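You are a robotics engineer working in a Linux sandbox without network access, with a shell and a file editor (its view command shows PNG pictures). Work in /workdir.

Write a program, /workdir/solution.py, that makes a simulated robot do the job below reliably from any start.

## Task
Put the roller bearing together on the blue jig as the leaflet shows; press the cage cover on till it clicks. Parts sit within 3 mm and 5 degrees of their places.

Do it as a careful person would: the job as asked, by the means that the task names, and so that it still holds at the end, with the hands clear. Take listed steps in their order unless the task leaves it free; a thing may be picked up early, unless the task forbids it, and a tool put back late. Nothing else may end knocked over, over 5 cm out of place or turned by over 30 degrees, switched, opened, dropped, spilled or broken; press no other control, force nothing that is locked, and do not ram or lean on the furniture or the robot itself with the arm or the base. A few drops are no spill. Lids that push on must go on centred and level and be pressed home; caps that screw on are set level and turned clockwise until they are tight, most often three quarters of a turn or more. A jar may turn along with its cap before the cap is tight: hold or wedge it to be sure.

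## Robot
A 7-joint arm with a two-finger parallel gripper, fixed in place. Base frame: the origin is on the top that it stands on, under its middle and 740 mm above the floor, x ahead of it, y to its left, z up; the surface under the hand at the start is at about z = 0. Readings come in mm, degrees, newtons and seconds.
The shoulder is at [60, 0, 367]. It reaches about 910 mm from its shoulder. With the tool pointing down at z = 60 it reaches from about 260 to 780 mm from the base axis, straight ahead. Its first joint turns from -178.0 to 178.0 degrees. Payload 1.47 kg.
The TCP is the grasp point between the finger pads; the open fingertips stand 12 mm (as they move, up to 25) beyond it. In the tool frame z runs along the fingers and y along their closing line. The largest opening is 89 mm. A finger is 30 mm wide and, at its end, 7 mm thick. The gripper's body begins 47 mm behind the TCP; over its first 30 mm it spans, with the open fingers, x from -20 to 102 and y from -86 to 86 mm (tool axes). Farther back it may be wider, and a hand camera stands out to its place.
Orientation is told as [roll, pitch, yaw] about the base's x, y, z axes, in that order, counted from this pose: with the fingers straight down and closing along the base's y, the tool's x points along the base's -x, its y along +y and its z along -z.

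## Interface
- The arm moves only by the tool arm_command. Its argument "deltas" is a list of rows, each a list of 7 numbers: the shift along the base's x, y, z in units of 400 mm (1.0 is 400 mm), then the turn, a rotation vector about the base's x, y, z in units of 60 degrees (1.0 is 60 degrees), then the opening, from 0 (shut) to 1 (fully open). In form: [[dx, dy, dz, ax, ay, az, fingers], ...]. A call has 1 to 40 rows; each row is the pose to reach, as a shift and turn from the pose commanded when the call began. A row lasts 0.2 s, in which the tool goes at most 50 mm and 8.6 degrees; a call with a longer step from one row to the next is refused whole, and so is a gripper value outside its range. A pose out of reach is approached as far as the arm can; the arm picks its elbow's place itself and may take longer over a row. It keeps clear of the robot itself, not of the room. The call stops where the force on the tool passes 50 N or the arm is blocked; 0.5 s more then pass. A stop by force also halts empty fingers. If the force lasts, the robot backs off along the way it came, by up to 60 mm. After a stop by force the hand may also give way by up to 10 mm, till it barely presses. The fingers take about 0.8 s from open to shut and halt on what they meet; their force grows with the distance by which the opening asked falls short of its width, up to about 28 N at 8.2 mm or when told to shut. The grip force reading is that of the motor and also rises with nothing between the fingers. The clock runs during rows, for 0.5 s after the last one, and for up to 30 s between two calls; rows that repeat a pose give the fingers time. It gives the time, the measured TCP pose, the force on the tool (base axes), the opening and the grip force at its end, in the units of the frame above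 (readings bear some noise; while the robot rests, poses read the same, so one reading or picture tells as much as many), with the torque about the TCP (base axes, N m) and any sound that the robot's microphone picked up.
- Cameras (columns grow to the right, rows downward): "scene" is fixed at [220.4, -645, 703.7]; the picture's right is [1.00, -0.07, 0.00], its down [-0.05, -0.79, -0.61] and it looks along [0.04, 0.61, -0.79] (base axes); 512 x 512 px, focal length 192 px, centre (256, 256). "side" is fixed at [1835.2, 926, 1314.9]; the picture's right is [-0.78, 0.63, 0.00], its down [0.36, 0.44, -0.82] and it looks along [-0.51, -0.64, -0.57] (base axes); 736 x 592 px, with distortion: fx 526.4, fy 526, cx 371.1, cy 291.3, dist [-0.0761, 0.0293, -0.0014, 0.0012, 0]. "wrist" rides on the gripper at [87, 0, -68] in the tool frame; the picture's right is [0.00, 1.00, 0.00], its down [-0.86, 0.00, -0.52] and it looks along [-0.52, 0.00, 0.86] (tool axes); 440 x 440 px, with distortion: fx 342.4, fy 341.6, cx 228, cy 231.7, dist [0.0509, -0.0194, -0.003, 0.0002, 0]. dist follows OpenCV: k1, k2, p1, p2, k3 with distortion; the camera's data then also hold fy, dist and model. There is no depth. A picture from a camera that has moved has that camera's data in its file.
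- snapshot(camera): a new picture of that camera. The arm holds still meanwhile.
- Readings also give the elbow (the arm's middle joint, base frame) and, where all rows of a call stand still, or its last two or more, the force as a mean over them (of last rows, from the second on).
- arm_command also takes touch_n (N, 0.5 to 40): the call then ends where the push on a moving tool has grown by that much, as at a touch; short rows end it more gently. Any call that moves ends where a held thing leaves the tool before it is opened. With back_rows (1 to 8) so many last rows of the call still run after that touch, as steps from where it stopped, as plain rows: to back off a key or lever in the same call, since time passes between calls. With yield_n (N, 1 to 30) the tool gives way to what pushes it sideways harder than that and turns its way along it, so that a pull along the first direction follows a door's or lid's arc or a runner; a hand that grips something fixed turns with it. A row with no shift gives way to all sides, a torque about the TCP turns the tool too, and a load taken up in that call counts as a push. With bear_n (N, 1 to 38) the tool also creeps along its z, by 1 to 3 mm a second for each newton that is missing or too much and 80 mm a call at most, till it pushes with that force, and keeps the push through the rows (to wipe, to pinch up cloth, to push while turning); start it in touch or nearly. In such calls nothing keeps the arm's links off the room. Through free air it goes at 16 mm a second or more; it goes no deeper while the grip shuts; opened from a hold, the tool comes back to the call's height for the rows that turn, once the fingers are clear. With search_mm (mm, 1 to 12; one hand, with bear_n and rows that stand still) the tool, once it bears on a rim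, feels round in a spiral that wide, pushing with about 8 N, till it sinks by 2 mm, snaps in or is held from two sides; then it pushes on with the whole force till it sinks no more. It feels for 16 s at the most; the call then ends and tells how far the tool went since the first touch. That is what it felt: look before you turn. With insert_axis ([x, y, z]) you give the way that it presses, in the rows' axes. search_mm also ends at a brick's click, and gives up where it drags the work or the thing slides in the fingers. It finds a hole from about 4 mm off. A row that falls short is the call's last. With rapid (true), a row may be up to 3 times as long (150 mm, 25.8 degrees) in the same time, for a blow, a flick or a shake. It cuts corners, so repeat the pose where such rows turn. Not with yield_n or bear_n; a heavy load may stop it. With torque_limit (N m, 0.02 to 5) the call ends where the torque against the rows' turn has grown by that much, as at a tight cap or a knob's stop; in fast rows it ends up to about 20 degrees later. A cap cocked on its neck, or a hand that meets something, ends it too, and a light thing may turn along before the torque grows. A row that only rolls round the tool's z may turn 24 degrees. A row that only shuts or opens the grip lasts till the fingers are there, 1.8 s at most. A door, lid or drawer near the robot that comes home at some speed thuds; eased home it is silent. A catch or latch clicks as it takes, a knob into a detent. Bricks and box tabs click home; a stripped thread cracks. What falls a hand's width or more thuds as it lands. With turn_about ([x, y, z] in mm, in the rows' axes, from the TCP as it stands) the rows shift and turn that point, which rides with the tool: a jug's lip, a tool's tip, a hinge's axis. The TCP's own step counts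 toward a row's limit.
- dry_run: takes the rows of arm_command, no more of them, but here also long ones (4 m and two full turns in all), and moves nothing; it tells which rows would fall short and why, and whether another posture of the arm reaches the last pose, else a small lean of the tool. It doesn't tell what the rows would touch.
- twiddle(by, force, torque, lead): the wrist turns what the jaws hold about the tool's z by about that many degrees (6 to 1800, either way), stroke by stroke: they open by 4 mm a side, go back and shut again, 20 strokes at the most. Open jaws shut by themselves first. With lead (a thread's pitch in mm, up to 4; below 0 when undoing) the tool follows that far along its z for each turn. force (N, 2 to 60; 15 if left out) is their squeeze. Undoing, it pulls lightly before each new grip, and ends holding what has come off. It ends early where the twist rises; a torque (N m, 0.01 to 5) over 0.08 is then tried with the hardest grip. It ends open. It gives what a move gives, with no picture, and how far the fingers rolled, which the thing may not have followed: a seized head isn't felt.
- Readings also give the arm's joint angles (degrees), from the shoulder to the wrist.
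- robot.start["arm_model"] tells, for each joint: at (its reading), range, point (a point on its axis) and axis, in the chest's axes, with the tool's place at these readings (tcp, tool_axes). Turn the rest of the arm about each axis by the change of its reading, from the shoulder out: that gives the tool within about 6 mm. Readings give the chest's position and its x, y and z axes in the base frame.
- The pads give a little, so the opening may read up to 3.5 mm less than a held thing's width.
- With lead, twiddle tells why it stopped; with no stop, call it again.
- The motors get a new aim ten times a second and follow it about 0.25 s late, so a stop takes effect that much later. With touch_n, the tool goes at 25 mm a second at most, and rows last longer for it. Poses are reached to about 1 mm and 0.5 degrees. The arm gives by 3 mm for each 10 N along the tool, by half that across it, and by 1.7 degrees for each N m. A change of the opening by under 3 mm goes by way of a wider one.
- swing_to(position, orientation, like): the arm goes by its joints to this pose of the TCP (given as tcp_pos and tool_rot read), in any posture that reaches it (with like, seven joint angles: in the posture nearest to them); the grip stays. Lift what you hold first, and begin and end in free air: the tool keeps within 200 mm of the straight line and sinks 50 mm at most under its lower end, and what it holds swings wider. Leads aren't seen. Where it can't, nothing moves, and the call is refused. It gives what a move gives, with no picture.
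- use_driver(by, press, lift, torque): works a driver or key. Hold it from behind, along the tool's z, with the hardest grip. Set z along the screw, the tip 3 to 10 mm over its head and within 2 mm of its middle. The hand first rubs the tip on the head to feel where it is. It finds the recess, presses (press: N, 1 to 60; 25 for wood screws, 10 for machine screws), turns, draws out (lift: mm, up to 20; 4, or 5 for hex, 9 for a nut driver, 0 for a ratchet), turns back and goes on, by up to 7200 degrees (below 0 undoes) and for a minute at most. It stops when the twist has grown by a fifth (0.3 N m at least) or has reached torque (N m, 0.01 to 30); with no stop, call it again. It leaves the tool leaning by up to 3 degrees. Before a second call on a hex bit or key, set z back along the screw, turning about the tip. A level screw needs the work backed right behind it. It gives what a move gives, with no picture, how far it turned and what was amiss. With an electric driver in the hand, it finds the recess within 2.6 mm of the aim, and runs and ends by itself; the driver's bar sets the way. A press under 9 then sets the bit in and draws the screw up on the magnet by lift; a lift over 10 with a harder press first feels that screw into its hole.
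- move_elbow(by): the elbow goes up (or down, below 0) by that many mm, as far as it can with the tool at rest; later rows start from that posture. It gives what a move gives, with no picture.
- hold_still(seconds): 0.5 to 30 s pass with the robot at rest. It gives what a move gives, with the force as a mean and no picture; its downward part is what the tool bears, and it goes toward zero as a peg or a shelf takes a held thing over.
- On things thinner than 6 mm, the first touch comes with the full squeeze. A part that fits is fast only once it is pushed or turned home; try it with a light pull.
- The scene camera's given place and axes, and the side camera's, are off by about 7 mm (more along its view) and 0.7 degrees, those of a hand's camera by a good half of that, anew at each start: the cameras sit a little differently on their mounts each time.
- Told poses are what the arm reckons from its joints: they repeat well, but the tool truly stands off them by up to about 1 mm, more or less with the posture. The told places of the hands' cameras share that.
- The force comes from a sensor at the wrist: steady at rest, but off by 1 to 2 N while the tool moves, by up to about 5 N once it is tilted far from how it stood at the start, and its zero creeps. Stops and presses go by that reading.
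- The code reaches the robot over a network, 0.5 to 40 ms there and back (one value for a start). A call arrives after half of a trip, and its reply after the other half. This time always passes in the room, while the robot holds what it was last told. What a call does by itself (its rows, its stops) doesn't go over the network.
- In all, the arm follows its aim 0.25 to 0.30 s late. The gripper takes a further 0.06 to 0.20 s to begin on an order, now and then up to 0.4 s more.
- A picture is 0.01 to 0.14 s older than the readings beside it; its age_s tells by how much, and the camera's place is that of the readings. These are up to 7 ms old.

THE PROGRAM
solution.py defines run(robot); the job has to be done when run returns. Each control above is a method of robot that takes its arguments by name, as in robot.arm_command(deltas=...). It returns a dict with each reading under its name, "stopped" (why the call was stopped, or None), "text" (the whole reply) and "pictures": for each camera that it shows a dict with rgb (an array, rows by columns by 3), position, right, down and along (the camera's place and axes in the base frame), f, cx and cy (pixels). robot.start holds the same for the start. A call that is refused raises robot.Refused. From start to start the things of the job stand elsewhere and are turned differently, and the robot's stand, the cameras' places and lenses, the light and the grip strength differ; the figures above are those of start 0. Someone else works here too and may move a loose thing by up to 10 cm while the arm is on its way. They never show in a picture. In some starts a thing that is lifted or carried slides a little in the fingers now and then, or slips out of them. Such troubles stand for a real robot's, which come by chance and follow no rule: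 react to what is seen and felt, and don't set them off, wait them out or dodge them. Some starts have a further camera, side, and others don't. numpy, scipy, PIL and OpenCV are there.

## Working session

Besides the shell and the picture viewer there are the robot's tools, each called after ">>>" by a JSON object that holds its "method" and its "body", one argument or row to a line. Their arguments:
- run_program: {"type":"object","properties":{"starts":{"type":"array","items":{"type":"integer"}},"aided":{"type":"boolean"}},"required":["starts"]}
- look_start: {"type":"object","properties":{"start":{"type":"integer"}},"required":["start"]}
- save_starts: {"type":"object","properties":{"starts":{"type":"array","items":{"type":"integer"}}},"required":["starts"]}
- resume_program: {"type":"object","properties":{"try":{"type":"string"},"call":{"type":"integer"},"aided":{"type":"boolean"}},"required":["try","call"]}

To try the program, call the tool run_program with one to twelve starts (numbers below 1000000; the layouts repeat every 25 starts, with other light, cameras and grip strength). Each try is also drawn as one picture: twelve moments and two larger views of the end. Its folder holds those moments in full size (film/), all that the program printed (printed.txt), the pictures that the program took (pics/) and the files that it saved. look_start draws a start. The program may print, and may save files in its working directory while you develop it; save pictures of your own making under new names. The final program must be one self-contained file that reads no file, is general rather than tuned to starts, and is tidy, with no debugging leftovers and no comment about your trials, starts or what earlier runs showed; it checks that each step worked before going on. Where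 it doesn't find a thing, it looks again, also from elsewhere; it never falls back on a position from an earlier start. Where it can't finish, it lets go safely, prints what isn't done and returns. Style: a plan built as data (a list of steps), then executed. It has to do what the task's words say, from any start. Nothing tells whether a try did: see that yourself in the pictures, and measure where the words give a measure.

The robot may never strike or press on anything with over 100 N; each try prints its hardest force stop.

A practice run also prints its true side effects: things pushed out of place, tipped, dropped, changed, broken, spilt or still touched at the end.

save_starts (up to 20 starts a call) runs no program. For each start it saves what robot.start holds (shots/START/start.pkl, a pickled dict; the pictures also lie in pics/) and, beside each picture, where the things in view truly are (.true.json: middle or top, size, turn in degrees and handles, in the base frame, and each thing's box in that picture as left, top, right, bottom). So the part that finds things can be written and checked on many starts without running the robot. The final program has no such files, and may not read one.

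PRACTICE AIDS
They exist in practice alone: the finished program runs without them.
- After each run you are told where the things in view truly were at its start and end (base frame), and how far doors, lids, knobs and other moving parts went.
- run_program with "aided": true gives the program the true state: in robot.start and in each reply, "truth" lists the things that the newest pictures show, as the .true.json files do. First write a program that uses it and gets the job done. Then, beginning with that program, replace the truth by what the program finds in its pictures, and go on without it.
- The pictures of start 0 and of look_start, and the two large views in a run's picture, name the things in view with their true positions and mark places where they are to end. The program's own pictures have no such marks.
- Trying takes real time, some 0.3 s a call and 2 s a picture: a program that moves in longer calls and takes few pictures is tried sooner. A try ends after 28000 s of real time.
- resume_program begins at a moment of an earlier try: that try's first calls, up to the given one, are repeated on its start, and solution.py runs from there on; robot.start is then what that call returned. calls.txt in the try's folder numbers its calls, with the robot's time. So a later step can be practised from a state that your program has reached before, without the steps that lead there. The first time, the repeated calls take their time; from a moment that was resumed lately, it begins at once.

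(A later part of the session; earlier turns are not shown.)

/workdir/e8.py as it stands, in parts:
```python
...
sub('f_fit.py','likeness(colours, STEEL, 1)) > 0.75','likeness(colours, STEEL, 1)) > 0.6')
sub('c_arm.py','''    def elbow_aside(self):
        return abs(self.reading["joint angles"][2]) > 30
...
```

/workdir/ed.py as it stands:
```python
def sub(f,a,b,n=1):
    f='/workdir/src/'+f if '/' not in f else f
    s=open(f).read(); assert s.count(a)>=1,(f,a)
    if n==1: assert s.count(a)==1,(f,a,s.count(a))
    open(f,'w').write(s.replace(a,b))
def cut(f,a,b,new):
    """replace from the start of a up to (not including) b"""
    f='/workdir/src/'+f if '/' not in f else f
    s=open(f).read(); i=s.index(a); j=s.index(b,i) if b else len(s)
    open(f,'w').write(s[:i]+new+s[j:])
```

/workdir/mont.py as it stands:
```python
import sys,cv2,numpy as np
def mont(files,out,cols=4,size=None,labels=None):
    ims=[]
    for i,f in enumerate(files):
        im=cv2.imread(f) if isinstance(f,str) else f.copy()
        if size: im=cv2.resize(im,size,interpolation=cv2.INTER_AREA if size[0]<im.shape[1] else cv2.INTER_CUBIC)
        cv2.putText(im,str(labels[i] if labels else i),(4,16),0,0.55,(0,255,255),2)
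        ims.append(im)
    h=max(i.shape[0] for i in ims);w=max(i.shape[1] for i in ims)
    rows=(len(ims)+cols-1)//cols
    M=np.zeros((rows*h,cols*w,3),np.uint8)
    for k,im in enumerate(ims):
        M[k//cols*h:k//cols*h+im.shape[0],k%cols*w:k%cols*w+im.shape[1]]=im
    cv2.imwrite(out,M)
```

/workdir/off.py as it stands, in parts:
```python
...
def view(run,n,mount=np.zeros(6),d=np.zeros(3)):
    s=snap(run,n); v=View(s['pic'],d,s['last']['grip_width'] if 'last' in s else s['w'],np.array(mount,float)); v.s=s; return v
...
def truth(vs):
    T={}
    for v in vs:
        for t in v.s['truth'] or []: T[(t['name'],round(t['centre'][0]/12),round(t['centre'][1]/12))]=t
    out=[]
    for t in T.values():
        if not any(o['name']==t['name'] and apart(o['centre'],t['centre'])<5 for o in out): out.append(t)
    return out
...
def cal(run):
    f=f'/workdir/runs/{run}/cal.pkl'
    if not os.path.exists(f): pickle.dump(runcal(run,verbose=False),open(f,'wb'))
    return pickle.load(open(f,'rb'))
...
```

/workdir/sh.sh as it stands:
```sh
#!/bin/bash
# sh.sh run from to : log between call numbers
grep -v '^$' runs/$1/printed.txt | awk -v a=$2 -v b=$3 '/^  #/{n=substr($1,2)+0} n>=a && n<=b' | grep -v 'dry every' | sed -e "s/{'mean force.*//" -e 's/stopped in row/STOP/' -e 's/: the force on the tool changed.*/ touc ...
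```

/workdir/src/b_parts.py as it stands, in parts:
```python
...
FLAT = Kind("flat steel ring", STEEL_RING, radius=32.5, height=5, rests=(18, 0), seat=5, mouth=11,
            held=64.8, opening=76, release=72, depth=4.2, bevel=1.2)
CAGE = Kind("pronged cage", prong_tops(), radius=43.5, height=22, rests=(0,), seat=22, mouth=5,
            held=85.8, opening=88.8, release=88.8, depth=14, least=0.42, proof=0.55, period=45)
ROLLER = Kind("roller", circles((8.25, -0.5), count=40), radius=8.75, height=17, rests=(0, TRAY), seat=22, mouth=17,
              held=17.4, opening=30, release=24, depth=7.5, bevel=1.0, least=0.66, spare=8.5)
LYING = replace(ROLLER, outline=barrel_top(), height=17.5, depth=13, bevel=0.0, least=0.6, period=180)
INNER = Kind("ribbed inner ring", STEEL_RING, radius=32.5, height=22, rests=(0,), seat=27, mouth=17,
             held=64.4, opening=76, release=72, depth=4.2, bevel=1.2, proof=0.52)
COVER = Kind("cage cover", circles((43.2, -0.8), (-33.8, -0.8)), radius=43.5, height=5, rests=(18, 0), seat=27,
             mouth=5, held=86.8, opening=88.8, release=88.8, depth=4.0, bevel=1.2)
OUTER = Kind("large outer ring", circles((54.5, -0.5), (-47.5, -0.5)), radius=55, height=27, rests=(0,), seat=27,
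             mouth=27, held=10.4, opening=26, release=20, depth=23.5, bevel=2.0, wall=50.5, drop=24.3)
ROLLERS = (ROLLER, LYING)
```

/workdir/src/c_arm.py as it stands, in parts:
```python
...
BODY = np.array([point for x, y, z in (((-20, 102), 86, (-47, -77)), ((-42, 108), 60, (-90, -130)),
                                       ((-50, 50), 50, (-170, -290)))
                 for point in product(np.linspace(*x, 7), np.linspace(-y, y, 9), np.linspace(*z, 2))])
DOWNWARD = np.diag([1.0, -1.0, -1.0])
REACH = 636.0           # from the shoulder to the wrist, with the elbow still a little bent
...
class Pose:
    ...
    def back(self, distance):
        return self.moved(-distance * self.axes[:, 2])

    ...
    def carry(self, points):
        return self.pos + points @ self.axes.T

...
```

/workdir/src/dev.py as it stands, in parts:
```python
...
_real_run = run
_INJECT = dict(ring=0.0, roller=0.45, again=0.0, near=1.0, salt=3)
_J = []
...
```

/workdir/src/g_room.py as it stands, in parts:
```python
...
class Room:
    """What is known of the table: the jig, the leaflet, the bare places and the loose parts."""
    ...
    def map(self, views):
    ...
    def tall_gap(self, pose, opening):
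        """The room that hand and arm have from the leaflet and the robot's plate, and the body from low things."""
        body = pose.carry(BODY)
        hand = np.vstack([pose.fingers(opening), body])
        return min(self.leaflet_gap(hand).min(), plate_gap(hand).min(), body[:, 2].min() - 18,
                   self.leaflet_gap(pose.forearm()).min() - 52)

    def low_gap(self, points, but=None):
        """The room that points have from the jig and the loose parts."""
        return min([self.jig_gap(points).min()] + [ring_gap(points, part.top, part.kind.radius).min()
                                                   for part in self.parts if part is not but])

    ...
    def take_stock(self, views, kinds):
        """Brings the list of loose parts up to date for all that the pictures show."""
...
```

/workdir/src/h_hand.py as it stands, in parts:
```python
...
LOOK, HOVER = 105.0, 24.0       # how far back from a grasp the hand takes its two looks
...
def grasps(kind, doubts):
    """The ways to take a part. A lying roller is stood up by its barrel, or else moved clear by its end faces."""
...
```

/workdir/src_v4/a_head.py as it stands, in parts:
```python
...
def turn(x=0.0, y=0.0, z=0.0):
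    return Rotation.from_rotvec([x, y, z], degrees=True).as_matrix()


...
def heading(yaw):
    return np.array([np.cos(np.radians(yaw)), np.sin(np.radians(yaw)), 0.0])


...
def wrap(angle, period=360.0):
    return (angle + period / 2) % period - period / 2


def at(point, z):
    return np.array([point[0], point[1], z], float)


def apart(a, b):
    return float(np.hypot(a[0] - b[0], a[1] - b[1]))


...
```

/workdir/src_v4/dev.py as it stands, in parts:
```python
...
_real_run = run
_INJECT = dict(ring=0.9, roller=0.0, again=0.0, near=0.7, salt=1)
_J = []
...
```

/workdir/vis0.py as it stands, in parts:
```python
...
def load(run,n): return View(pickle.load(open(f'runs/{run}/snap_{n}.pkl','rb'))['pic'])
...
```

```bash
cd /workdir; ./sh.sh 034_start421 88 185 200
```

```text
  #88 4 {'touch_n': 4.0} t115.7 [588.5 -279.2 39.0] [0.0 -0.1 165.3] F[0.1 0.1 -0.1] w76.3 g0.0 J[-22 50 -6 94 8 36 -18]  
  #89 1  t117.4 [588.5 -279.3 39.1] [0.1 -0.1 165.3] F[0.2 0.2 -0.1] w64.8 g27.9 J[-22 50 -6 94 8 36 -18]  
  #90 5  t119.0 [588.4 -279.2 78.9] [0.1 -0.1 165.3] F[0.3 0.4 -0.9] w64.8 g27.5 J[-22 45 -7 96 7 40 -18]  
  #92 6  t120.7 [450.2 -239.6 80.0] [0.0 0.1 135.3] F[0.2 0.2 -1.1] w64.8 g28.1 J[-17 26 -13 131 14 24 3]  
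  #93 snap 34
   hold flat steel ring [-0.64 -0.13 -0.  ] 0.96
  #94 5  t122.3 [450.7 -240.5 57.2] [0.0 0.2 135.3] F[0.1 0.2 -0.6] w64.8 g27.7 J[-18 30 -12 130 16 21 2]  
  #95 8 {'touch_n': 7} t124.4 [450.1 -240.6 42.9] [0.1 0.1 134.9] F[0.6 0.2 0.3] w64.8 g28.1 J[-19 32 -11 129 17 20 1] STOP 8 touch
   short -0.2
  #96 1  t125.3 [450.1 -240.6 42.8] [0.1 0.1 134.9] F[0.2 0.2 -0.1] w72.1 g0.0 J[-19 32 -11 129 17 20 1]  
  #97 5  t126.9 [450.4 -240.4 75.8] [0.1 0.1 134.9] F[0.1 0.0 -0.5] w72.1 g0.2 J[-17 27 -13 130 15 24 3]  
  #99 4  t128.3 [420.9 -211.5 157.2] [0.1 0.1 134.9] F[0.1 0.0 -0.2] w72.1 g0.0 J[-11 8 -19 140 5 33 11]  
  #100 snap 35
   seated flat steel ring [ 0.03 -0.01  0.  ] 0.89
== set the cage round it
  #101 1  t129.5 [421.0 -211.6 157.1] [0.1 0.1 134.8] F[-0.1 0.3 0.0] w88.9 g0.0 J[-11 8 -19 139 5 33 11]  
  #102 dry would fall short: row 9, 10 (row 9: the arm would meet the robot's body; short by 66.0 mm and 0.0 degrees; no clear posture reaches the last pose from here; it 
  #103 dry would fall short: row 10 (row 10: the arm would meet the robot's body; short by 5.0 mm and 0.0 degrees; another posture of the arm reaches the last pose)
set the cage round it: the hand can't get at the pronged cage
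  #105 2  t131.1 [422.2 -211.2 158.0] [0.0 0.1 133.6] F[0.2 0.2 -0.1] w88.9 g0.1 J[-11 8 -19 139 5 33 13]  
  #106 snap 36
   seated pronged cage [0.81 0.96 1.07] 0.09
  #107 1  t131.9 [422.1 -211.2 157.9] [0.1 0.1 133.6] F[0.3 0.3 -0.2] w88.9 g0.1 J[-11 8 -19 139 5 33 13]  
  #108 dry would fall short: row 10, 11 (row 10: the arm would meet the robot's body; short by 66.0 mm and 0.0 degrees; no clear posture reaches the last pose from here; i
  #109 dry would fall short: row 10 (row 10: the arm would meet the robot's body; short by 5.0 mm and 0.0 degrees; another posture of the arm reaches the last pose)
set the cage round it: the hand can't get at the pronged cage
  #111 2  t133.6 [422.6 -209.7 158.0] [0.1 0.1 132.1] F[-0.1 0.2 -0.1] w88.9 g0.0 J[-10 8 -19 139 5 33 14]  
  #112 snap 37
   seated pronged cage [ 0.   -0.32  1.29] 0.09
  #113 1  t134.4 [422.6 -209.8 158.0] [0.0 0.1 132.1] F[0.2 0.1 -0.1] w88.9 g0.0 J[-10 8 -19 139 5 33 14]  
  #114 dry would fall short: row 10, 11 (row 10: the arm would meet the robot's body; short by 66.0 mm and 0.0 degrees; no clear posture reaches the last pose from here; i
  #115 dry would fall short: row 10 (row 10: the arm would meet the robot's body; short by 5.0 mm and 0.0 degrees; another posture of the arm reaches the last pose)
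set the cage round it: the hand can't get at the pronged cage
  #117 2  t136.1 [423.6 -209.4 158.2] [0.1 0.1 130.9] F[0.4 0.3 0.1] w88.9 g0.0 J[-10 8 -19 139 5 33 16]  
  #118 snap 38
   seated pronged cage [0.93 0.44 0.82] 0.09
  #120 9  t138.5 [405.9 -199.0 420.3] [-0.1 0.0 150.0] F[0.3 0.3 -0.1] w88.9 g0.1 J[-9 -16 -18 118 -5 78 5]  
  #121 swing 0  t140.8 [59.8 -419.7 350.3] [-0.3 20.0 90.0] F[-0.1 0.1 -0.3] w88.9 g0.0 J[-88 -24 -2 144 -1 41 1]  
  #122 snap 39
  #123 swing 0  t143.0 [268.8 -364.3 349.9] [0.0 20.0 119.8] F[0.1 0.5 -0.2] w88.9 g0.1 J[-59 -24 -1 144 -1 41 0]  
  #124 snap 40
  #125 swing 0  t144.3 [423.6 -209.6 349.9] [0.3 20.1 150.4] F[0.0 0.5 -0.5] w88.9 g0.1 J[-30 -24 1 144 0 41 0]  
  #126 snap 41
  #127 swing 0  t145.8 [479.3 -0.1 350.1] [0.1 19.8 179.9] F[0.1 0.5 0.1] w88.9 g0.0 J[0 -24 0 144 0 41 0]  
  #128 snap 42
  #129 swing 0  t147.3 [422.8 209.7 349.4] [0.2 19.9 -150.1] F[0.4 0.1 -0.5] w88.9 g0.0 J[29 -24 1 144 0 41 0]  
  #130 snap 43
  #131 swing 0  t149.5 [270.4 363.0 350.2] [0.0 20.1 -120.0] F[-0.3 0.3 0.3] w88.9 g0.2 J[59 -24 1 144 1 41 -1]  
  #132 snap 44
  #133 swing 0  t150.8 [60.2 419.5 350.0] [0.2 19.7 -89.8] F[0.3 0.1 0.3] w88.9 g0.1 J[88 -24 2 143 1 41 -1]  
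  #134 snap 45
  #135 swing 0  t152.9 [60.2 300.4 349.7] [-0.1 2.9 -89.8] F[-0.1 0.1 -0.4] w88.9 g0.0 J[86 -38 3 147 2 68 -2]  
  #136 snap 46
  #137 swing 0  t154.3 [210.8 259.4 350.3] [0.0 2.8 -120.0] F[0.0 0.0 0.0] w88.9 g0.1 J[59 -38 1 147 1 68 -1]  
  #138 snap 47
  #139 swing 0  t155.6 [319.9 149.7 350.4] [-0.1 3.2 -150.0] F[0.0 0.6 -0.2] w88.9 g0.1 J[29 -38 0 147 0 68 0]  
  #140 snap 48
  #141 swing 0  t157.0 [359.8 -0.1 350.3] [-0.3 3.2 179.8] F[-0.1 0.4 0.0] w88.9 g0.1 J[0 -38 0 147 0 68 0]  
  #142 snap 49
  #143 swing 0  t158.3 [319.5 -150.5 349.9] [-0.1 2.9 149.7] F[-0.4 0.3 -0.3] w88.9 g0.2 J[-29 -38 -1 147 0 68 0]  
  #144 snap 50
  #145 swing 0  t159.7 [209.4 -260.3 349.7] [-0.2 2.7 119.9] F[-0.2 0.0 -0.5] w88.9 g0.2 J[-58 -38 -2 147 -1 68 1]  
  #146 snap 51
  #147 swing 0  t161.0 [60.4 -299.5 350.2] [-0.4 2.9 90.0] F[0.1 0.2 0.0] w88.9 g0.1 J[-88 -38 -2 147 -1 68 1]  
  #148 snap 52
  #149 swing 0  t162.6 [60.4 -600.1 350.6] [0.2 30.7 90.1] F[0.5 0.2 -0.1] w88.9 g0.1 J[-88 6 -2 118 0 25 0]  
  #150 snap 53
  #151 swing 0  t164.8 [359.1 -519.5 350.1] [0.2 30.8 120.0] F[0.0 0.5 -0.2] w88.9 g0.0 J[-60 6 0 119 0 25 0]  
  #152 snap 54
  #153 swing 0  t166.2 [578.5 -300.1 349.9] [0.0 31.1 150.2] F[0.6 0.1 -0.6] w88.9 g0.1 J[-30 6 -1 119 0 24 -1]  
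  #154 snap 55
  #155 swing 0  t168.3 [659.8 -1.8 349.6] [0.1 30.9 179.9] F[-0.1 0.2 -0.2] w88.9 g0.1 J[-1 6 1 119 0 24 0]  
  #156 snap 56
  #157 swing 0  t169.7 [579.4 299.5 350.5] [0.2 30.8 -149.8] F[0.0 0.6 0.4] w88.9 g0.0 J[30 6 0 119 0 25 0]  
  #158 snap 57
  #159 swing 0  t171.8 [360.8 518.8 349.8] [-0.1 30.9 -120.2] F[0.0 -0.1 0.4] w88.9 g0.1 J[57 6 3 119 -1 24 0]  
  #160 snap 58
  #161 swing 0  t173.2 [59.6 599.9 350.2] [0.4 31.0 -89.7] F[-0.1 0.0 0.2] w88.9 g0.1 J[87 6 3 119 -1 24 1]  
  #162 snap 59
  #163 swing 0  t177.2 [401.4 -209.4 349.7] [0.1 0.0 148.3] F[-0.2 -0.1 0.0] w88.9 g0.0 J[-30 -14 -1 128 0 66 0]  
  #164 1  t202.1 [401.4 -209.5 349.7] [0.0 0.0 148.3] F[0.2 0.0 -0.1] w88.9 g0.0 J[-30 -14 -1 128 0 66 0]  
  #165 dry would fall short: row 8, 9 (row 8: joint 4 at its end (1 is at the shoulder); short by 44.0 mm and 0.0 degrees; no clear posture reaches the last pose from here
  #168 11  t207.1 [206.5 -18.1 125.3] [0.0 -10.1 -165.2] F[0.4 0.2 -0.3] w88.9 g0.1 J[39 -58 -69 180 -64 67 22]  
  #169 snap 60
  #170 4  t208.6 [194.7 -21.5 52.3] [-0.1 -10.1 -165.8] F[0.0 0.2 0.0] w88.9 g0.1 J[64 -38 -106 176 -92 45 36]  
  #171 snap 61
   pin pronged cage [0.  0.1 0. ] [22.4  0.   0. ] 0.78
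  #172 4  t210.0 [191.9 -22.0 38.6] [-0.1 -10.1 -166.2] F[0.2 0.1 -0.2] w88.9 g0.1 J[70 -41 -115 174 -98 46 41]  
  #173 8 {'touch_n': 4.0} t212.2 [189.6 -22.6 21.0] [-0.1 -10.1 -166.2] F[0.0 -0.1 -0.1] w88.9 g0.1 J[76 -45 -123 172 -105 48 44]  
  #174 1  t213.7 [189.7 -22.8 21.1] [-0.2 -10.1 -166.3] F[-0.4 -0.8 4.9] w85.8 g28.1 J[76 -45 -123 172 -105 48 44]  
  #175 7  t215.7 [196.9 -20.2 79.0] [-0.1 -10.2 -166.2] F[0.3 0.0 -2.5] w85.8 g27.4 J[48 -37 -86 180 -77 46 28]  
  #178 18  t220.5 [612.1 -160.5 83.9] [0.0 -9.9 160.2] F[0.2 0.1 -2.9] w85.8 g28.2 J[119 -74 -112 85 -65 78 36]  
  #179 5  t222.1 [611.8 -159.8 43.1] [-0.1 -9.9 160.1] F[0.0 -0.1 -2.3] w85.8 g27.3 J[120 -77 -115 84 -67 75 36]  
  #180 13 {'touch_n': 4.0} t224.9 [612.7 -160.3 21.2] [-0.1 -9.9 160.2] F[0.1 0.1 -2.1] w85.8 g27.6 J[121 -80 -116 83 -68 74 36] STOP 12 touch
  #181 1  t226.2 [612.7 -160.4 21.2] [-0.1 -9.9 160.2] F[0.3 -0.1 0.3] w88.9 g0.1 J[121 -80 -116 82 -68 74 36]  
  #182 7  t228.2 [618.9 -162.5 71.9] [-0.1 -9.9 160.2] F[0.1 0.0 -0.1] w88.9 g0.0 J[121 -75 -113 83 -65 78 35]  
  #184 11  t231.0 [443.7 -112.2 350.2] [0.0 0.2 163.7] F[-0.1 0.1 0.0] w88.9 g0.1 J[73 -55 -64 124 -48 89 40]  
  #185 swing 0  t233.6 [444.6 -111.8 349.7] [0.1 0.0 163.7] F[-0.2 -0.2 -0.1] w88.9 g0.0 J[-16 -14 -1 128 0 66 0]  
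```

```bash
cd /workdir; cat > t40.py <<'E'
from off import *
run='034_start421'
d,jig,m,tc=cal(run)
for rng in (range(1,22),range(39,60)):
    vs=[view(run,n,m,d) for n in rng]
    room=Room(jig,tc); room.map(vs)
    room.take_stock(vs,[CAGE, OUTER, COVER, INNER, FLAT, ROLLER, LYING])
    print('leaflet',room.front,room.facing)
    for p in room.parts:
        if p.kind not in ROLLERS: print(p.kind.name,p.pose,round(p.score,2))
    print([(t['name'],t['centre']) for t in truth(vs) if 'cage' in t['name']])
    part=[p for p in room.parts if p.kind is CAGE][0]
    out=[]
    for g in grasps(CAGE,0):
        pose=g.pose(part)
        tall=min(room.tall_gap(pose.back(x),88.8) for x in (0,35,70,LOOK))
        if tall>0: out.append((g.lean,round(pose.spin),round(tall,1),pose.in_reach, round(room.low_gap(pose.carry(BODY)),1)))
    print(out)
E
python t40.py
```

```text
leaflet [520.  -5.   0.] 271.5
pronged cage [187.79 -23.63  22.4    0.     0.    15.  ] 0.56
large outer ring [ 774.11 -131.91   27.4     0.      0.      0.  ] 0.93
cage cover [ 699.52 -309.6    23.4     0.      0.      0.  ] 0.89
ribbed inner ring [507.56 -99.04  22.4    0.     0.     0.  ] 0.95
flat steel ring [ 588.29 -278.59   23.4     0.      0.      0.  ] 0.92
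[('pronged cage', [188.0, -23.0, 11.0]), ('cage cover', [699.0, -310.0, 20.0])]
[(0, 25, np.float64(9.2), np.True_, np.float64(46.3)), (10, 11, np.float64(2.9), np.True_, np.float64(42.0)), (-10, 25, np.float64(7.6), np.True_, np.float64(30.7)), (-18, -19, np.float64(5.6), np.True_, np.float64(24.9)), (26, -170, np.float64(0.7), np.False_, np.float64(32.1)), (-26, -19, np.float64(0.6), np.True_, np.float64(22.9)), (34, 176, np.float64(5.2), np.False_, np.float64(26.0)), (34, -170, np.float64(11.6), np.False_, np.float64(26.0)), (34, -155, np.float64(5.0), np.True_, np.float64(26.0)), (42, 176, np.float64(7.9), np.False_, np.float64(19.2)), (50, 161, np.float64(9.0), np.True_, np.float64(11.9)), (50, 176, np.float64(0.7), np.False_, np.float64(11.9)), (58, 161, np.float64(6.4), np.True_, np.float64(12.3))]
leaflet [520.  -5.   0.] 271.5
pronged cage [188.06 -23.61  22.4    0.     0.    15.  ] 0.58
large outer ring [ 773.96 -133.12   27.4     0.      0.      0.  ] 0.93
cage cover [ 699.68 -309.62   23.4     0.      0.      0.  ] 0.89
ribbed inner ring [507.4  -98.97  22.4    0.     0.     0.  ] 0.95
[('pronged cage', [188.0, -23.0, 11.0]), ('cage cover', [699.0, -310.0, 20.0])]
[(0, 25, np.float64(9.5), np.True_, np.float64(46.3)), (10, 11, np.float64(2.9), np.True_, np.float64(42.0)), (-10, 25, np.float64(7.5), np.True_, np.float64(30.7)), (-18, -19, np.float64(5.8), np.True_, np.float64(25.4)), (26, -170, np.float64(1.0), np.False_, np.float64(32.1)), (-26, -19, np.float64(0.6), np.True_, np.float64(22.9)), (34, 176, np.float64(5.2), np.False_, np.float64(26.0)), (34, -170, np.float64(11.6), np.False_, np.float64(26.0)), (34, -155, np.float64(5.0), np.True_, np.float64(26.0)), (42, 176, np.float64(7.8), np.False_, np.float64(19.2)), (50, 161, np.float64(9.3), np.True_, np.float64(11.9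)), (50, 176, np.float64(0.7), np.False_, np.float64(11.9)), (58, 161, np.float64(6.4), np.True_, np.float64(12.3))]
```

```bash
cd /workdir; ls runs/034_start421 | grep -v snap_ ; ls runs/034_start421/film; ls shots | head -40; python - <<'E'
from PIL import Image
im=Image.open('/workdir/start0/pics/000_scene.png'); print(im.size)
im=Image.open('/workdir/start0/pics/000_side.png'); print(im.size)
import glob
for f in sorted(glob.glob('/workdir/runs/034_start421/film/*'))[:3]: print(f,Image.open(f).size)
E
```

```text
cal.pkl
calls.txt
film
film.png
pics
printed.txt
solution.py
00_0s.png
01_35s.png
02_63s.png
03_129s.png
04_163s.png
05_253s.png
06_313s.png
07_432s.png
08_532s.png
09_737s.png
10_873s.png
11_1016s.png
0
1
10
11
12
13
14
15
16
17
18
19
2
20
21
22
23
24
3
4
5
6
7
8
9
(512, 512)
(736, 592)
/workdir/runs/034_start421/film/00_0s.png (640, 400)
/workdir/runs/034_start421/film/01_35s.png (640, 400)
/workdir/runs/034_start421/film/02_63s.png (640, 400)
```

```bash
cd /workdir; cat > t41.py <<'E'
from off import *
ims=[]
for s in range(25):
    st=pickle.load(open(f'shots/{s}/start.pkl','rb'))
    tcp=np.array(st['tcp_pos']); axes=Rotation.from_euler('xyz',st['tool_rot'],degrees=True).as_matrix()@np.diag([-1.,1,-1])
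    for cam in ('scene','side'):
        p=st['pictures'].get(cam)
        if p is None: continue
        dist=np.linalg.norm(tcp-p['position']); 
        R=np.array([p['right'],p['down'],p['along']]).T
        def proj(P):
            l=(P-p['position'])@R; return np.c_[p['f']*l[:,0]/l[:,2]+p['cx'],p['f']*l[:,1]/l[:,2]+p['cy']]
        scale=p['f']/((tcp-p['position'])@R[:,2])
        ims.append((scale,s,cam,p,proj,tcp,axes,R))
ims.sort(key=lambda a:-a[0])
out=[]
for scale,s,cam,p,proj,tcp,axes,R in ims[:6]:
    print(s,cam,round(scale,2),(axes.T@(p['position']-tcp)).round())
    c=proj((tcp-axes[:,2]*100)[None])[0]; k=5 ; h=50
    l=(tcp-axes[:,2]*100-p['position'])@R; k=450/(360*p['f']/l[2])
    M=np.array([[k,0,225-k*c[0]],[0,k,225-k*c[1]]])
    im=cv2.warpAffine(p['rgb'][:,:,::-1].copy(),M,(450,450),flags=cv2.INTER_CUBIC)
    for x in (-20,102):
      for y in (-86,86):
        for z in (-47,-77):
            q=proj((tcp+axes@[x,y,z])[None])[0]*k+M[:,2]; cv2.circle(im,tuple(q.astype(int)),3,(0,0,255),-1)
    out.append(im)
cv2.imwrite('v/a.png',np.vstack([np.hstack(out[:3]),np.hstack(out[3:])]))
E
python t41.py
```

```text
2 side 0.56 [   74. -1012.  -334.]
19 side 0.54 [  627. -1204.  -184.]
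23 scene 0.46 [ 387. -715. -432.]
5 side 0.44 [  734. -1534.  -272.]
16 side 0.43 [ 387. 1518. -271.]
21 side 0.35 [ 803. -576. -897.]
```

View /workdir/v/a.png

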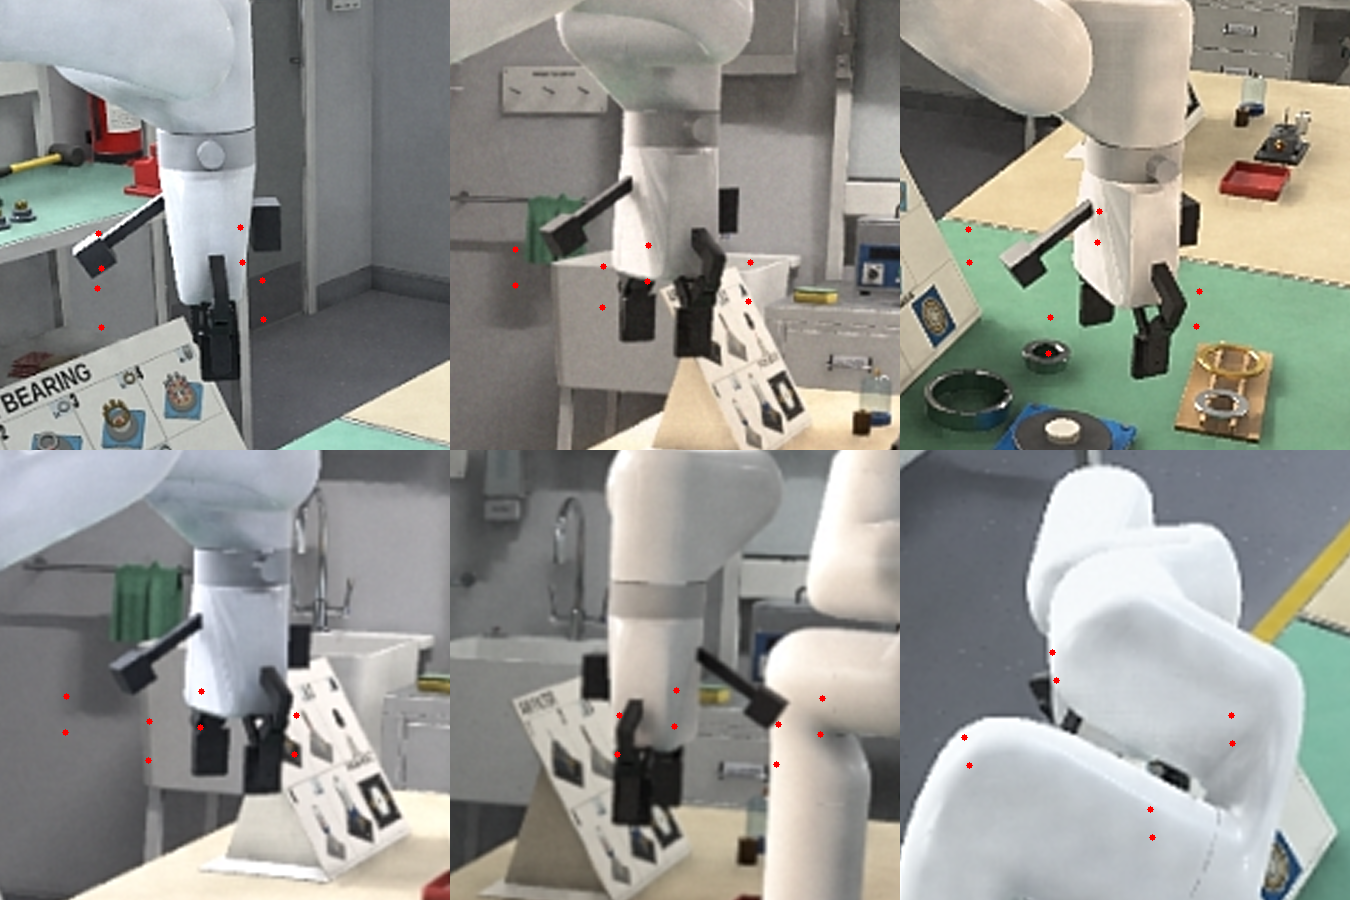

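```bash
cd /workdir; cat > t42.py <<'E'
from off import *
run='034_start421'
vs=[view(run,n) for n in range(1,22)]
for t in truth(vs): print({k:v for k,v in t.items() if k not in('box',)})
print(sorted(os.listdir('runs'))[-90:])
E
python t42.py; cat shots/21/pics/000_scene.true.json | head -c 1500
```

```text
{'name': 'flat steel ring', 'centre': [588.0, -280.0, 21.0], 'size': [65.0, 65.0, 5.0], 'yaw': -15.0, 'tilt': 0, 'foot_top_z': [18.0, 23.0]}
{'name': 'pronged cage', 'centre': [188.0, -23.0, 11.0], 'size': [87.0, 87.0, 22.0], 'yaw': 59.0, 'tilt': 0, 'foot_top_z': [0.0, 22.0]}
{'name': 'ribbed inner ring', 'centre': [506.0, -100.0, 11.0], 'size': [65.0, 65.0, 22.0], 'yaw': 7.0, 'tilt': 0, 'foot_top_z': [0.0, 22.0]}
{'name': 'large outer ring', 'centre': [773.0, -134.0, 14.0], 'size': [110.0, 110.0, 27.0], 'yaw': 4.0, 'tilt': 0, 'foot_top_z': [0.0, 27.0]}
{'name': 'bearing roller', 'centre': [306.0, -400.0, 9.0], 'size': [18.0, 18.0, 17.0], 'yaw': -71.0, 'tilt': 0, 'foot_top_z': [0.0, 17.0]}
{'name': 'bearing roller', 'centre': [208.0, -281.0, 13.0], 'size': [18.0, 18.0, 17.0], 'yaw': -3.0, 'tilt': 0, 'foot_top_z': [4.0, 21.0]}
{'name': 'bearing roller', 'centre': [264.0, -457.0, 9.0], 'size': [18.0, 18.0, 17.0], 'yaw': -170.0, 'tilt': 0, 'foot_top_z': [0.0, 17.0]}
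{'name': 'bearing roller', 'centre': [204.0, -456.0, 9.0], 'size': [18.0, 18.0, 17.0], 'yaw': 85.0, 'tilt': 0, 'foot_top_z': [0.0, 17.0]}
{'name': 'cage cover', 'centre': [699.0, -310.0, 20.0], 'size': [87.0, 87.0, 5.0], 'yaw': -15.0, 'tilt': 0, 'foot_top_z': [18.0, 23.0]}
{'name': 'shallow tray', 'centre': [225.0, -256.0, 6.0], 'size': [220.0, 115.0, 11.0], 'yaw': 0.0, 'tilt': 0, 'foot_top_z': [0.0, 11.0]}
{'name': 'bearing roller', 'centre': [409.0, -116.0, 9.0], 'size': [18.0, 18.0, 17.0], 'yaw': -23.0, 'tilt': 0, 'foot_top_z': [0.0, 17.0]}
{'name': 'bearing roller', 'centre': [462.0, -385.0, 9.0], 'size': [18.0, 18.0, 17.0], 'yaw': 32.0, 'tilt': 0, 'foot_top_z': [0.0, 17.0]}
{'name': 'bearing roller', 'centre': [314.0, -98.0, 9.0], 'size': [18.0, 18.0, 17.0], 'yaw': -75.0, 'tilt': 0, 'foot_top_z': [0.0, 17.0]}
{'name': 'bearing roller', 'centre': [394.0, -65.0, 9.0], 'size': [18.0, 18.0, 17.0], 'yaw': -73.0, 'tilt': 0, 'foot_top_z': [0.0, 17.0]}
{'name': 'leaflet', 'centre': [518.0, 89.0, 133.0], 'size': [420.0, 193.0, 265.0], 'yaw': 2.0, 'tilt': 0, 'foot_top_z': [0.0, 265.0]}
{'name': 'ring rest', 'centre': [651.0, -297.0, 9.0], 'size': [220.0, 100.0, 18.0], 'yaw': -15.0, 'tilt': 0, 'foot_top_z': [0.0, 18.0]}
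['013_start108', '013_start109', '013_start110', '013_start111', '014_start112', '014_start113', '014_start114', '014_start115', '014_start116', '014_start117', '014_start118', '014_start119', '014_start120', '014_start121', '014_start122', '014_start123', '015_start0', '015_start1', '015_start17', '016_start1', '017_start0', '017_start1', '017_start17', '017_start3', '017_start5', '017_start6', '018_start6', '019_start31', '019_start56', '019_start6', '019_start81', '020_start10', '020_start11', '020_start131', '020_start156', '020_start2', '020_start31', '020_start4', '020_start56', '020_start6', '020_start7', '020_start8', '020_start9', '021_start200', '021_start206', '021_start214', '021_start220', '022_start226', '022_start227', '022_start229', '022_start231', '022_start233', '022_start234', '022_start235', '022_start237', '022_start238', '022_start241', '022_start246', '023_start300', '023_start303', '023_start305', '023_start307', '023_start311', '023_start314', '024_start307', '025_start307', '026_start307', '027_start307', '028_start307', '029_start307', '030_start307', '031_start307', '032_start315', '032_start317', '032_start318', '032_start319', '032_start320', '032_start322', '032_start323', '032_start324', '033_start401', '033_start402', '033_start404', '033_start408', '033_start410', '033_start412', '034_start402', '034_start410', '034_start413', '034_start421']
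{"time_s": 0.0, "things": [{"name": "flat steel ring", "centre": [588.0, -280.0, 21.0], "size": [65.0, 65.0, 5.0], "yaw": -15.0, "tilt": 0, "foot_top_z": [18.0, 23.0], "box": [335, 351, 354, 366]}, {"name": "pronged cage", "centre": [188.0, -23.0, 11.0], "size": [87.0, 87.0, 22.0], "yaw": 59.0, "tilt": 0, "foot_top_z": [0.0, 22.0], "box": [200, 384, 223, 401]}, {"name": "ribbed inner ring", "centre": [506.0, -100.0, 11.0], "size": [65.0, 65.0, 22.0], "yaw": 7.0, "tilt": 0, "foot_top_z": [0.0, 22.0], "box": [277, 342, 296, 359]}, {"name": "large outer ring", "centre": [773.0, -134.0, 14.0], "size": [110.0, 110.0, 27.0], "yaw": 4.0, "tilt": 0, "foot_top_z": [0.0, 27.0], "box": [321, 302, 351, 327]}, {"name": "bearing roller", "centre": [409.0, -116.0, 9.0], "size": [18.0, 18.0, 17.0], "yaw": -23.0, "tilt": 0, "foot_top_z": [0.0, 17.0], "box": [271, 367, 277, 374]}, {"name": "bearing roller", "centre": [462.0, -385.0, 9.0], "size": [18.0, 18.0, 17.0], "yaw": 32.0, "tilt": 0, "foot_top_z": [0.0, 17.0], "box": [349, 395, 355, 402]}, {"name": "bearing roller", "centre": [306.0, -400.0, 9.0], "size": [18.0, 18.0, 17.0], "yaw": -71.0, "tilt": 0, "foot_top_z": [0.0, 17.0], "box": [327, 429, 333, 437]}, {"name": "bearing roller", "centre": [208.0, -281.0, 13.0], "size": [18.0, 18.0, 17.0], "yaw": -3.0, "tilt": 0, "foot_top_z": [4.0, 21.0], "box": [276, 429, 282, 437]}, {"name": "bearing roller", "centre": [264.0, -457.0, 9.0], "size": [18.0, 18.0, 17.0], "yaw": -170.0, "tilt": 0, "foot
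```

```bash
cd /workdir; cp -r src src_v5; cat > t43.py <<'E'
from off import *
runs=[r for r in sorted(os.listdir('runs')) if r[:3] in ('022','023','032','033','034')]
seen=set()
for run in runs:
    lay=int(run.split('start')[1])%25
    if lay in seen: continue
    seen.add(lay)
    try:
        d,jig,m,tc=cal(run)
        vs=[view(run,n,m,d) for n in range(1,22)]
    except Exception as e: print(run,e); continue
    room=Room(jig,tc); room.map(vs)
    L=[t for t in truth(vs) if t['name']=='leaflet']
    if not L: print(run,'no truth'); continue
    t=min(L,key=lambda t:apart(t['centre'],room.front))
    yaw=room.facing+wrap(t['yaw']-room.facing,90)
    front=at(t['centre'],0)+heading(yaw)*t['size'][1]/2
    print(run,lay,((room.front-front)@turn(z=yaw))[:2],round(room.facing-yaw,1),t['size'])
E
timeout 570 python t43.py
```

```text
022_start226 1 [ 0.72 -4.61] -1.0 [420.0, 193.0, 265.0]
022_start227 2 [-2.18  2.85] 0.0 [420.0, 193.0, 265.0]
022_start229 4 [-3.9   2.53] 0.5 [420.0, 193.0, 265.0]
022_start231 6 [-2.52  2.28] 0.5 [420.0, 193.0, 265.0]
022_start233 8 [0.45 3.26] -1.0 [420.0, 193.0, 265.0]
022_start234 9 [-1.53 -2.66] 2.0 [420.0, 193.0, 265.0]
022_start235 10 [-0.91 -0.05] 0.0 [420.0, 193.0, 265.0]
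022_start237 12 [2.98 2.14] 1.0 [420.0, 193.0, 265.0]
022_start238 13 [-2.46 -0.93] 0.5 [420.0, 193.0, 265.0]
022_start241 16 [ 1.48 -2.42] 1.0 [420.0, 193.0, 265.0]
022_start246 21 [-2.31  3.72] -0.5 [420.0, 193.0, 265.0]
023_start300 0 [ 1.19 -5.37] 1.0 [420.0, 193.0, 265.0]
023_start303 3 [-2.43 -3.36] -0.5 [420.0, 193.0, 265.0]
023_start305 5 [0.37 2.12] 0.0 [420.0, 193.0, 265.0]
023_start307 7 [-2.11 -5.07] -1.5 [420.0, 193.0, 265.0]
023_start311 11 [-0.3   1.15] 0.5 [420.0, 193.0, 265.0]
023_start314 14 [0.35 2.4 ] 1.0 [420.0, 193.0, 265.0]
032_start315 15 [0.32 3.81] -0.5 [420.0, 193.0, 265.0]
032_start317 17 [1.08 1.41] 0.0 [420.0, 193.0, 265.0]
032_start318 18 [ 3.02 -7.01] -0.5 [420.0, 193.0, 265.0]
032_start319 19 [-1.07  2.37] -0.5 [420.0, 193.0, 265.0]
032_start320 20 [-1.12 -5.2 ] 0.5 [420.0, 193.0, 265.0]
032_start322 22 [-1.04  2.12] 0.0 [420.0, 193.0, 265.0]
032_start323 23 [-1.04  0.71] 0.0 [420.0, 193.0, 265.0]
032_start324 24 [1.08 0.  ] 0.0 [420.0, 193.0, 265.0]
```

```bash
cd /workdir; python - <<'E'
from ed import *
cut('c_arm.py','BODY = ','DOWNWARD','''BOXES = (((-22, 22), 86, (-47, -77)), ((22, 102), 28, (-47, -77)), ((-52, 116), 28, (-80, -125)),
         ((-38, 38), 60, (-90, -130)), ((-50, 50), 50, (-170, -290)))   # linkage, camera, body and wrist
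BODY = np.array([point for x, y, z in BOXES for point in product(np.linspace(*x, 7), np.linspace(-y, y, 7), z)])
''')
sub('dev.py','roller=0.45','roller=0.0')
E
./mk.sh; python t40.py | grep -v '^[a-z]' | sed -e 's/np.float64//g' -e 's/np.True_/T/g' -e 's/np.False_/F/g' | tail -1 | cut -c1-900
```

```text
1534 solution.py
[(0, 25, (1.7), T, (46.3)), (-10, 25, (3.2), T, (34.7)), (-10, -5, (12.9), T, (30.7)), (-10, 10, (11.9), T, (34.7)), (-18, -19, (4.2), T, (25.4)), (-18, -4, (16.5), T, (22.0)), (-18, 10, (8.1), T, (28.6)), (26, 176, (1.0), F, (31.2)), (26, -170, (2.1), F, (31.2)), (26, -155, (1.0), T, (31.2)), (-26, -19, (0.6), T, (22.7)), (-26, -4, (0.6), T, (20.6)), (-26, 10, (0.6), T, (23.6)), (34, 161, (8.9), T, (24.9)), (34, 176, (9.3), F, (24.9)), (34, -170, (11.7), F, (24.9)), (34, -155, (5.0), T, (24.9)), (42, 146, (3.9), T, (17.9)), (42, 161, (13.1), T, (17.9)), (42, 176, (6.3), F, (17.9)), (50, 132, (1.4), T, (11.4)), (50, 147, (9.8), T, (11.4)), (50, 161, (9.7), T, (11.4)), (50, 176, (0.2), F, (11.4))]
```

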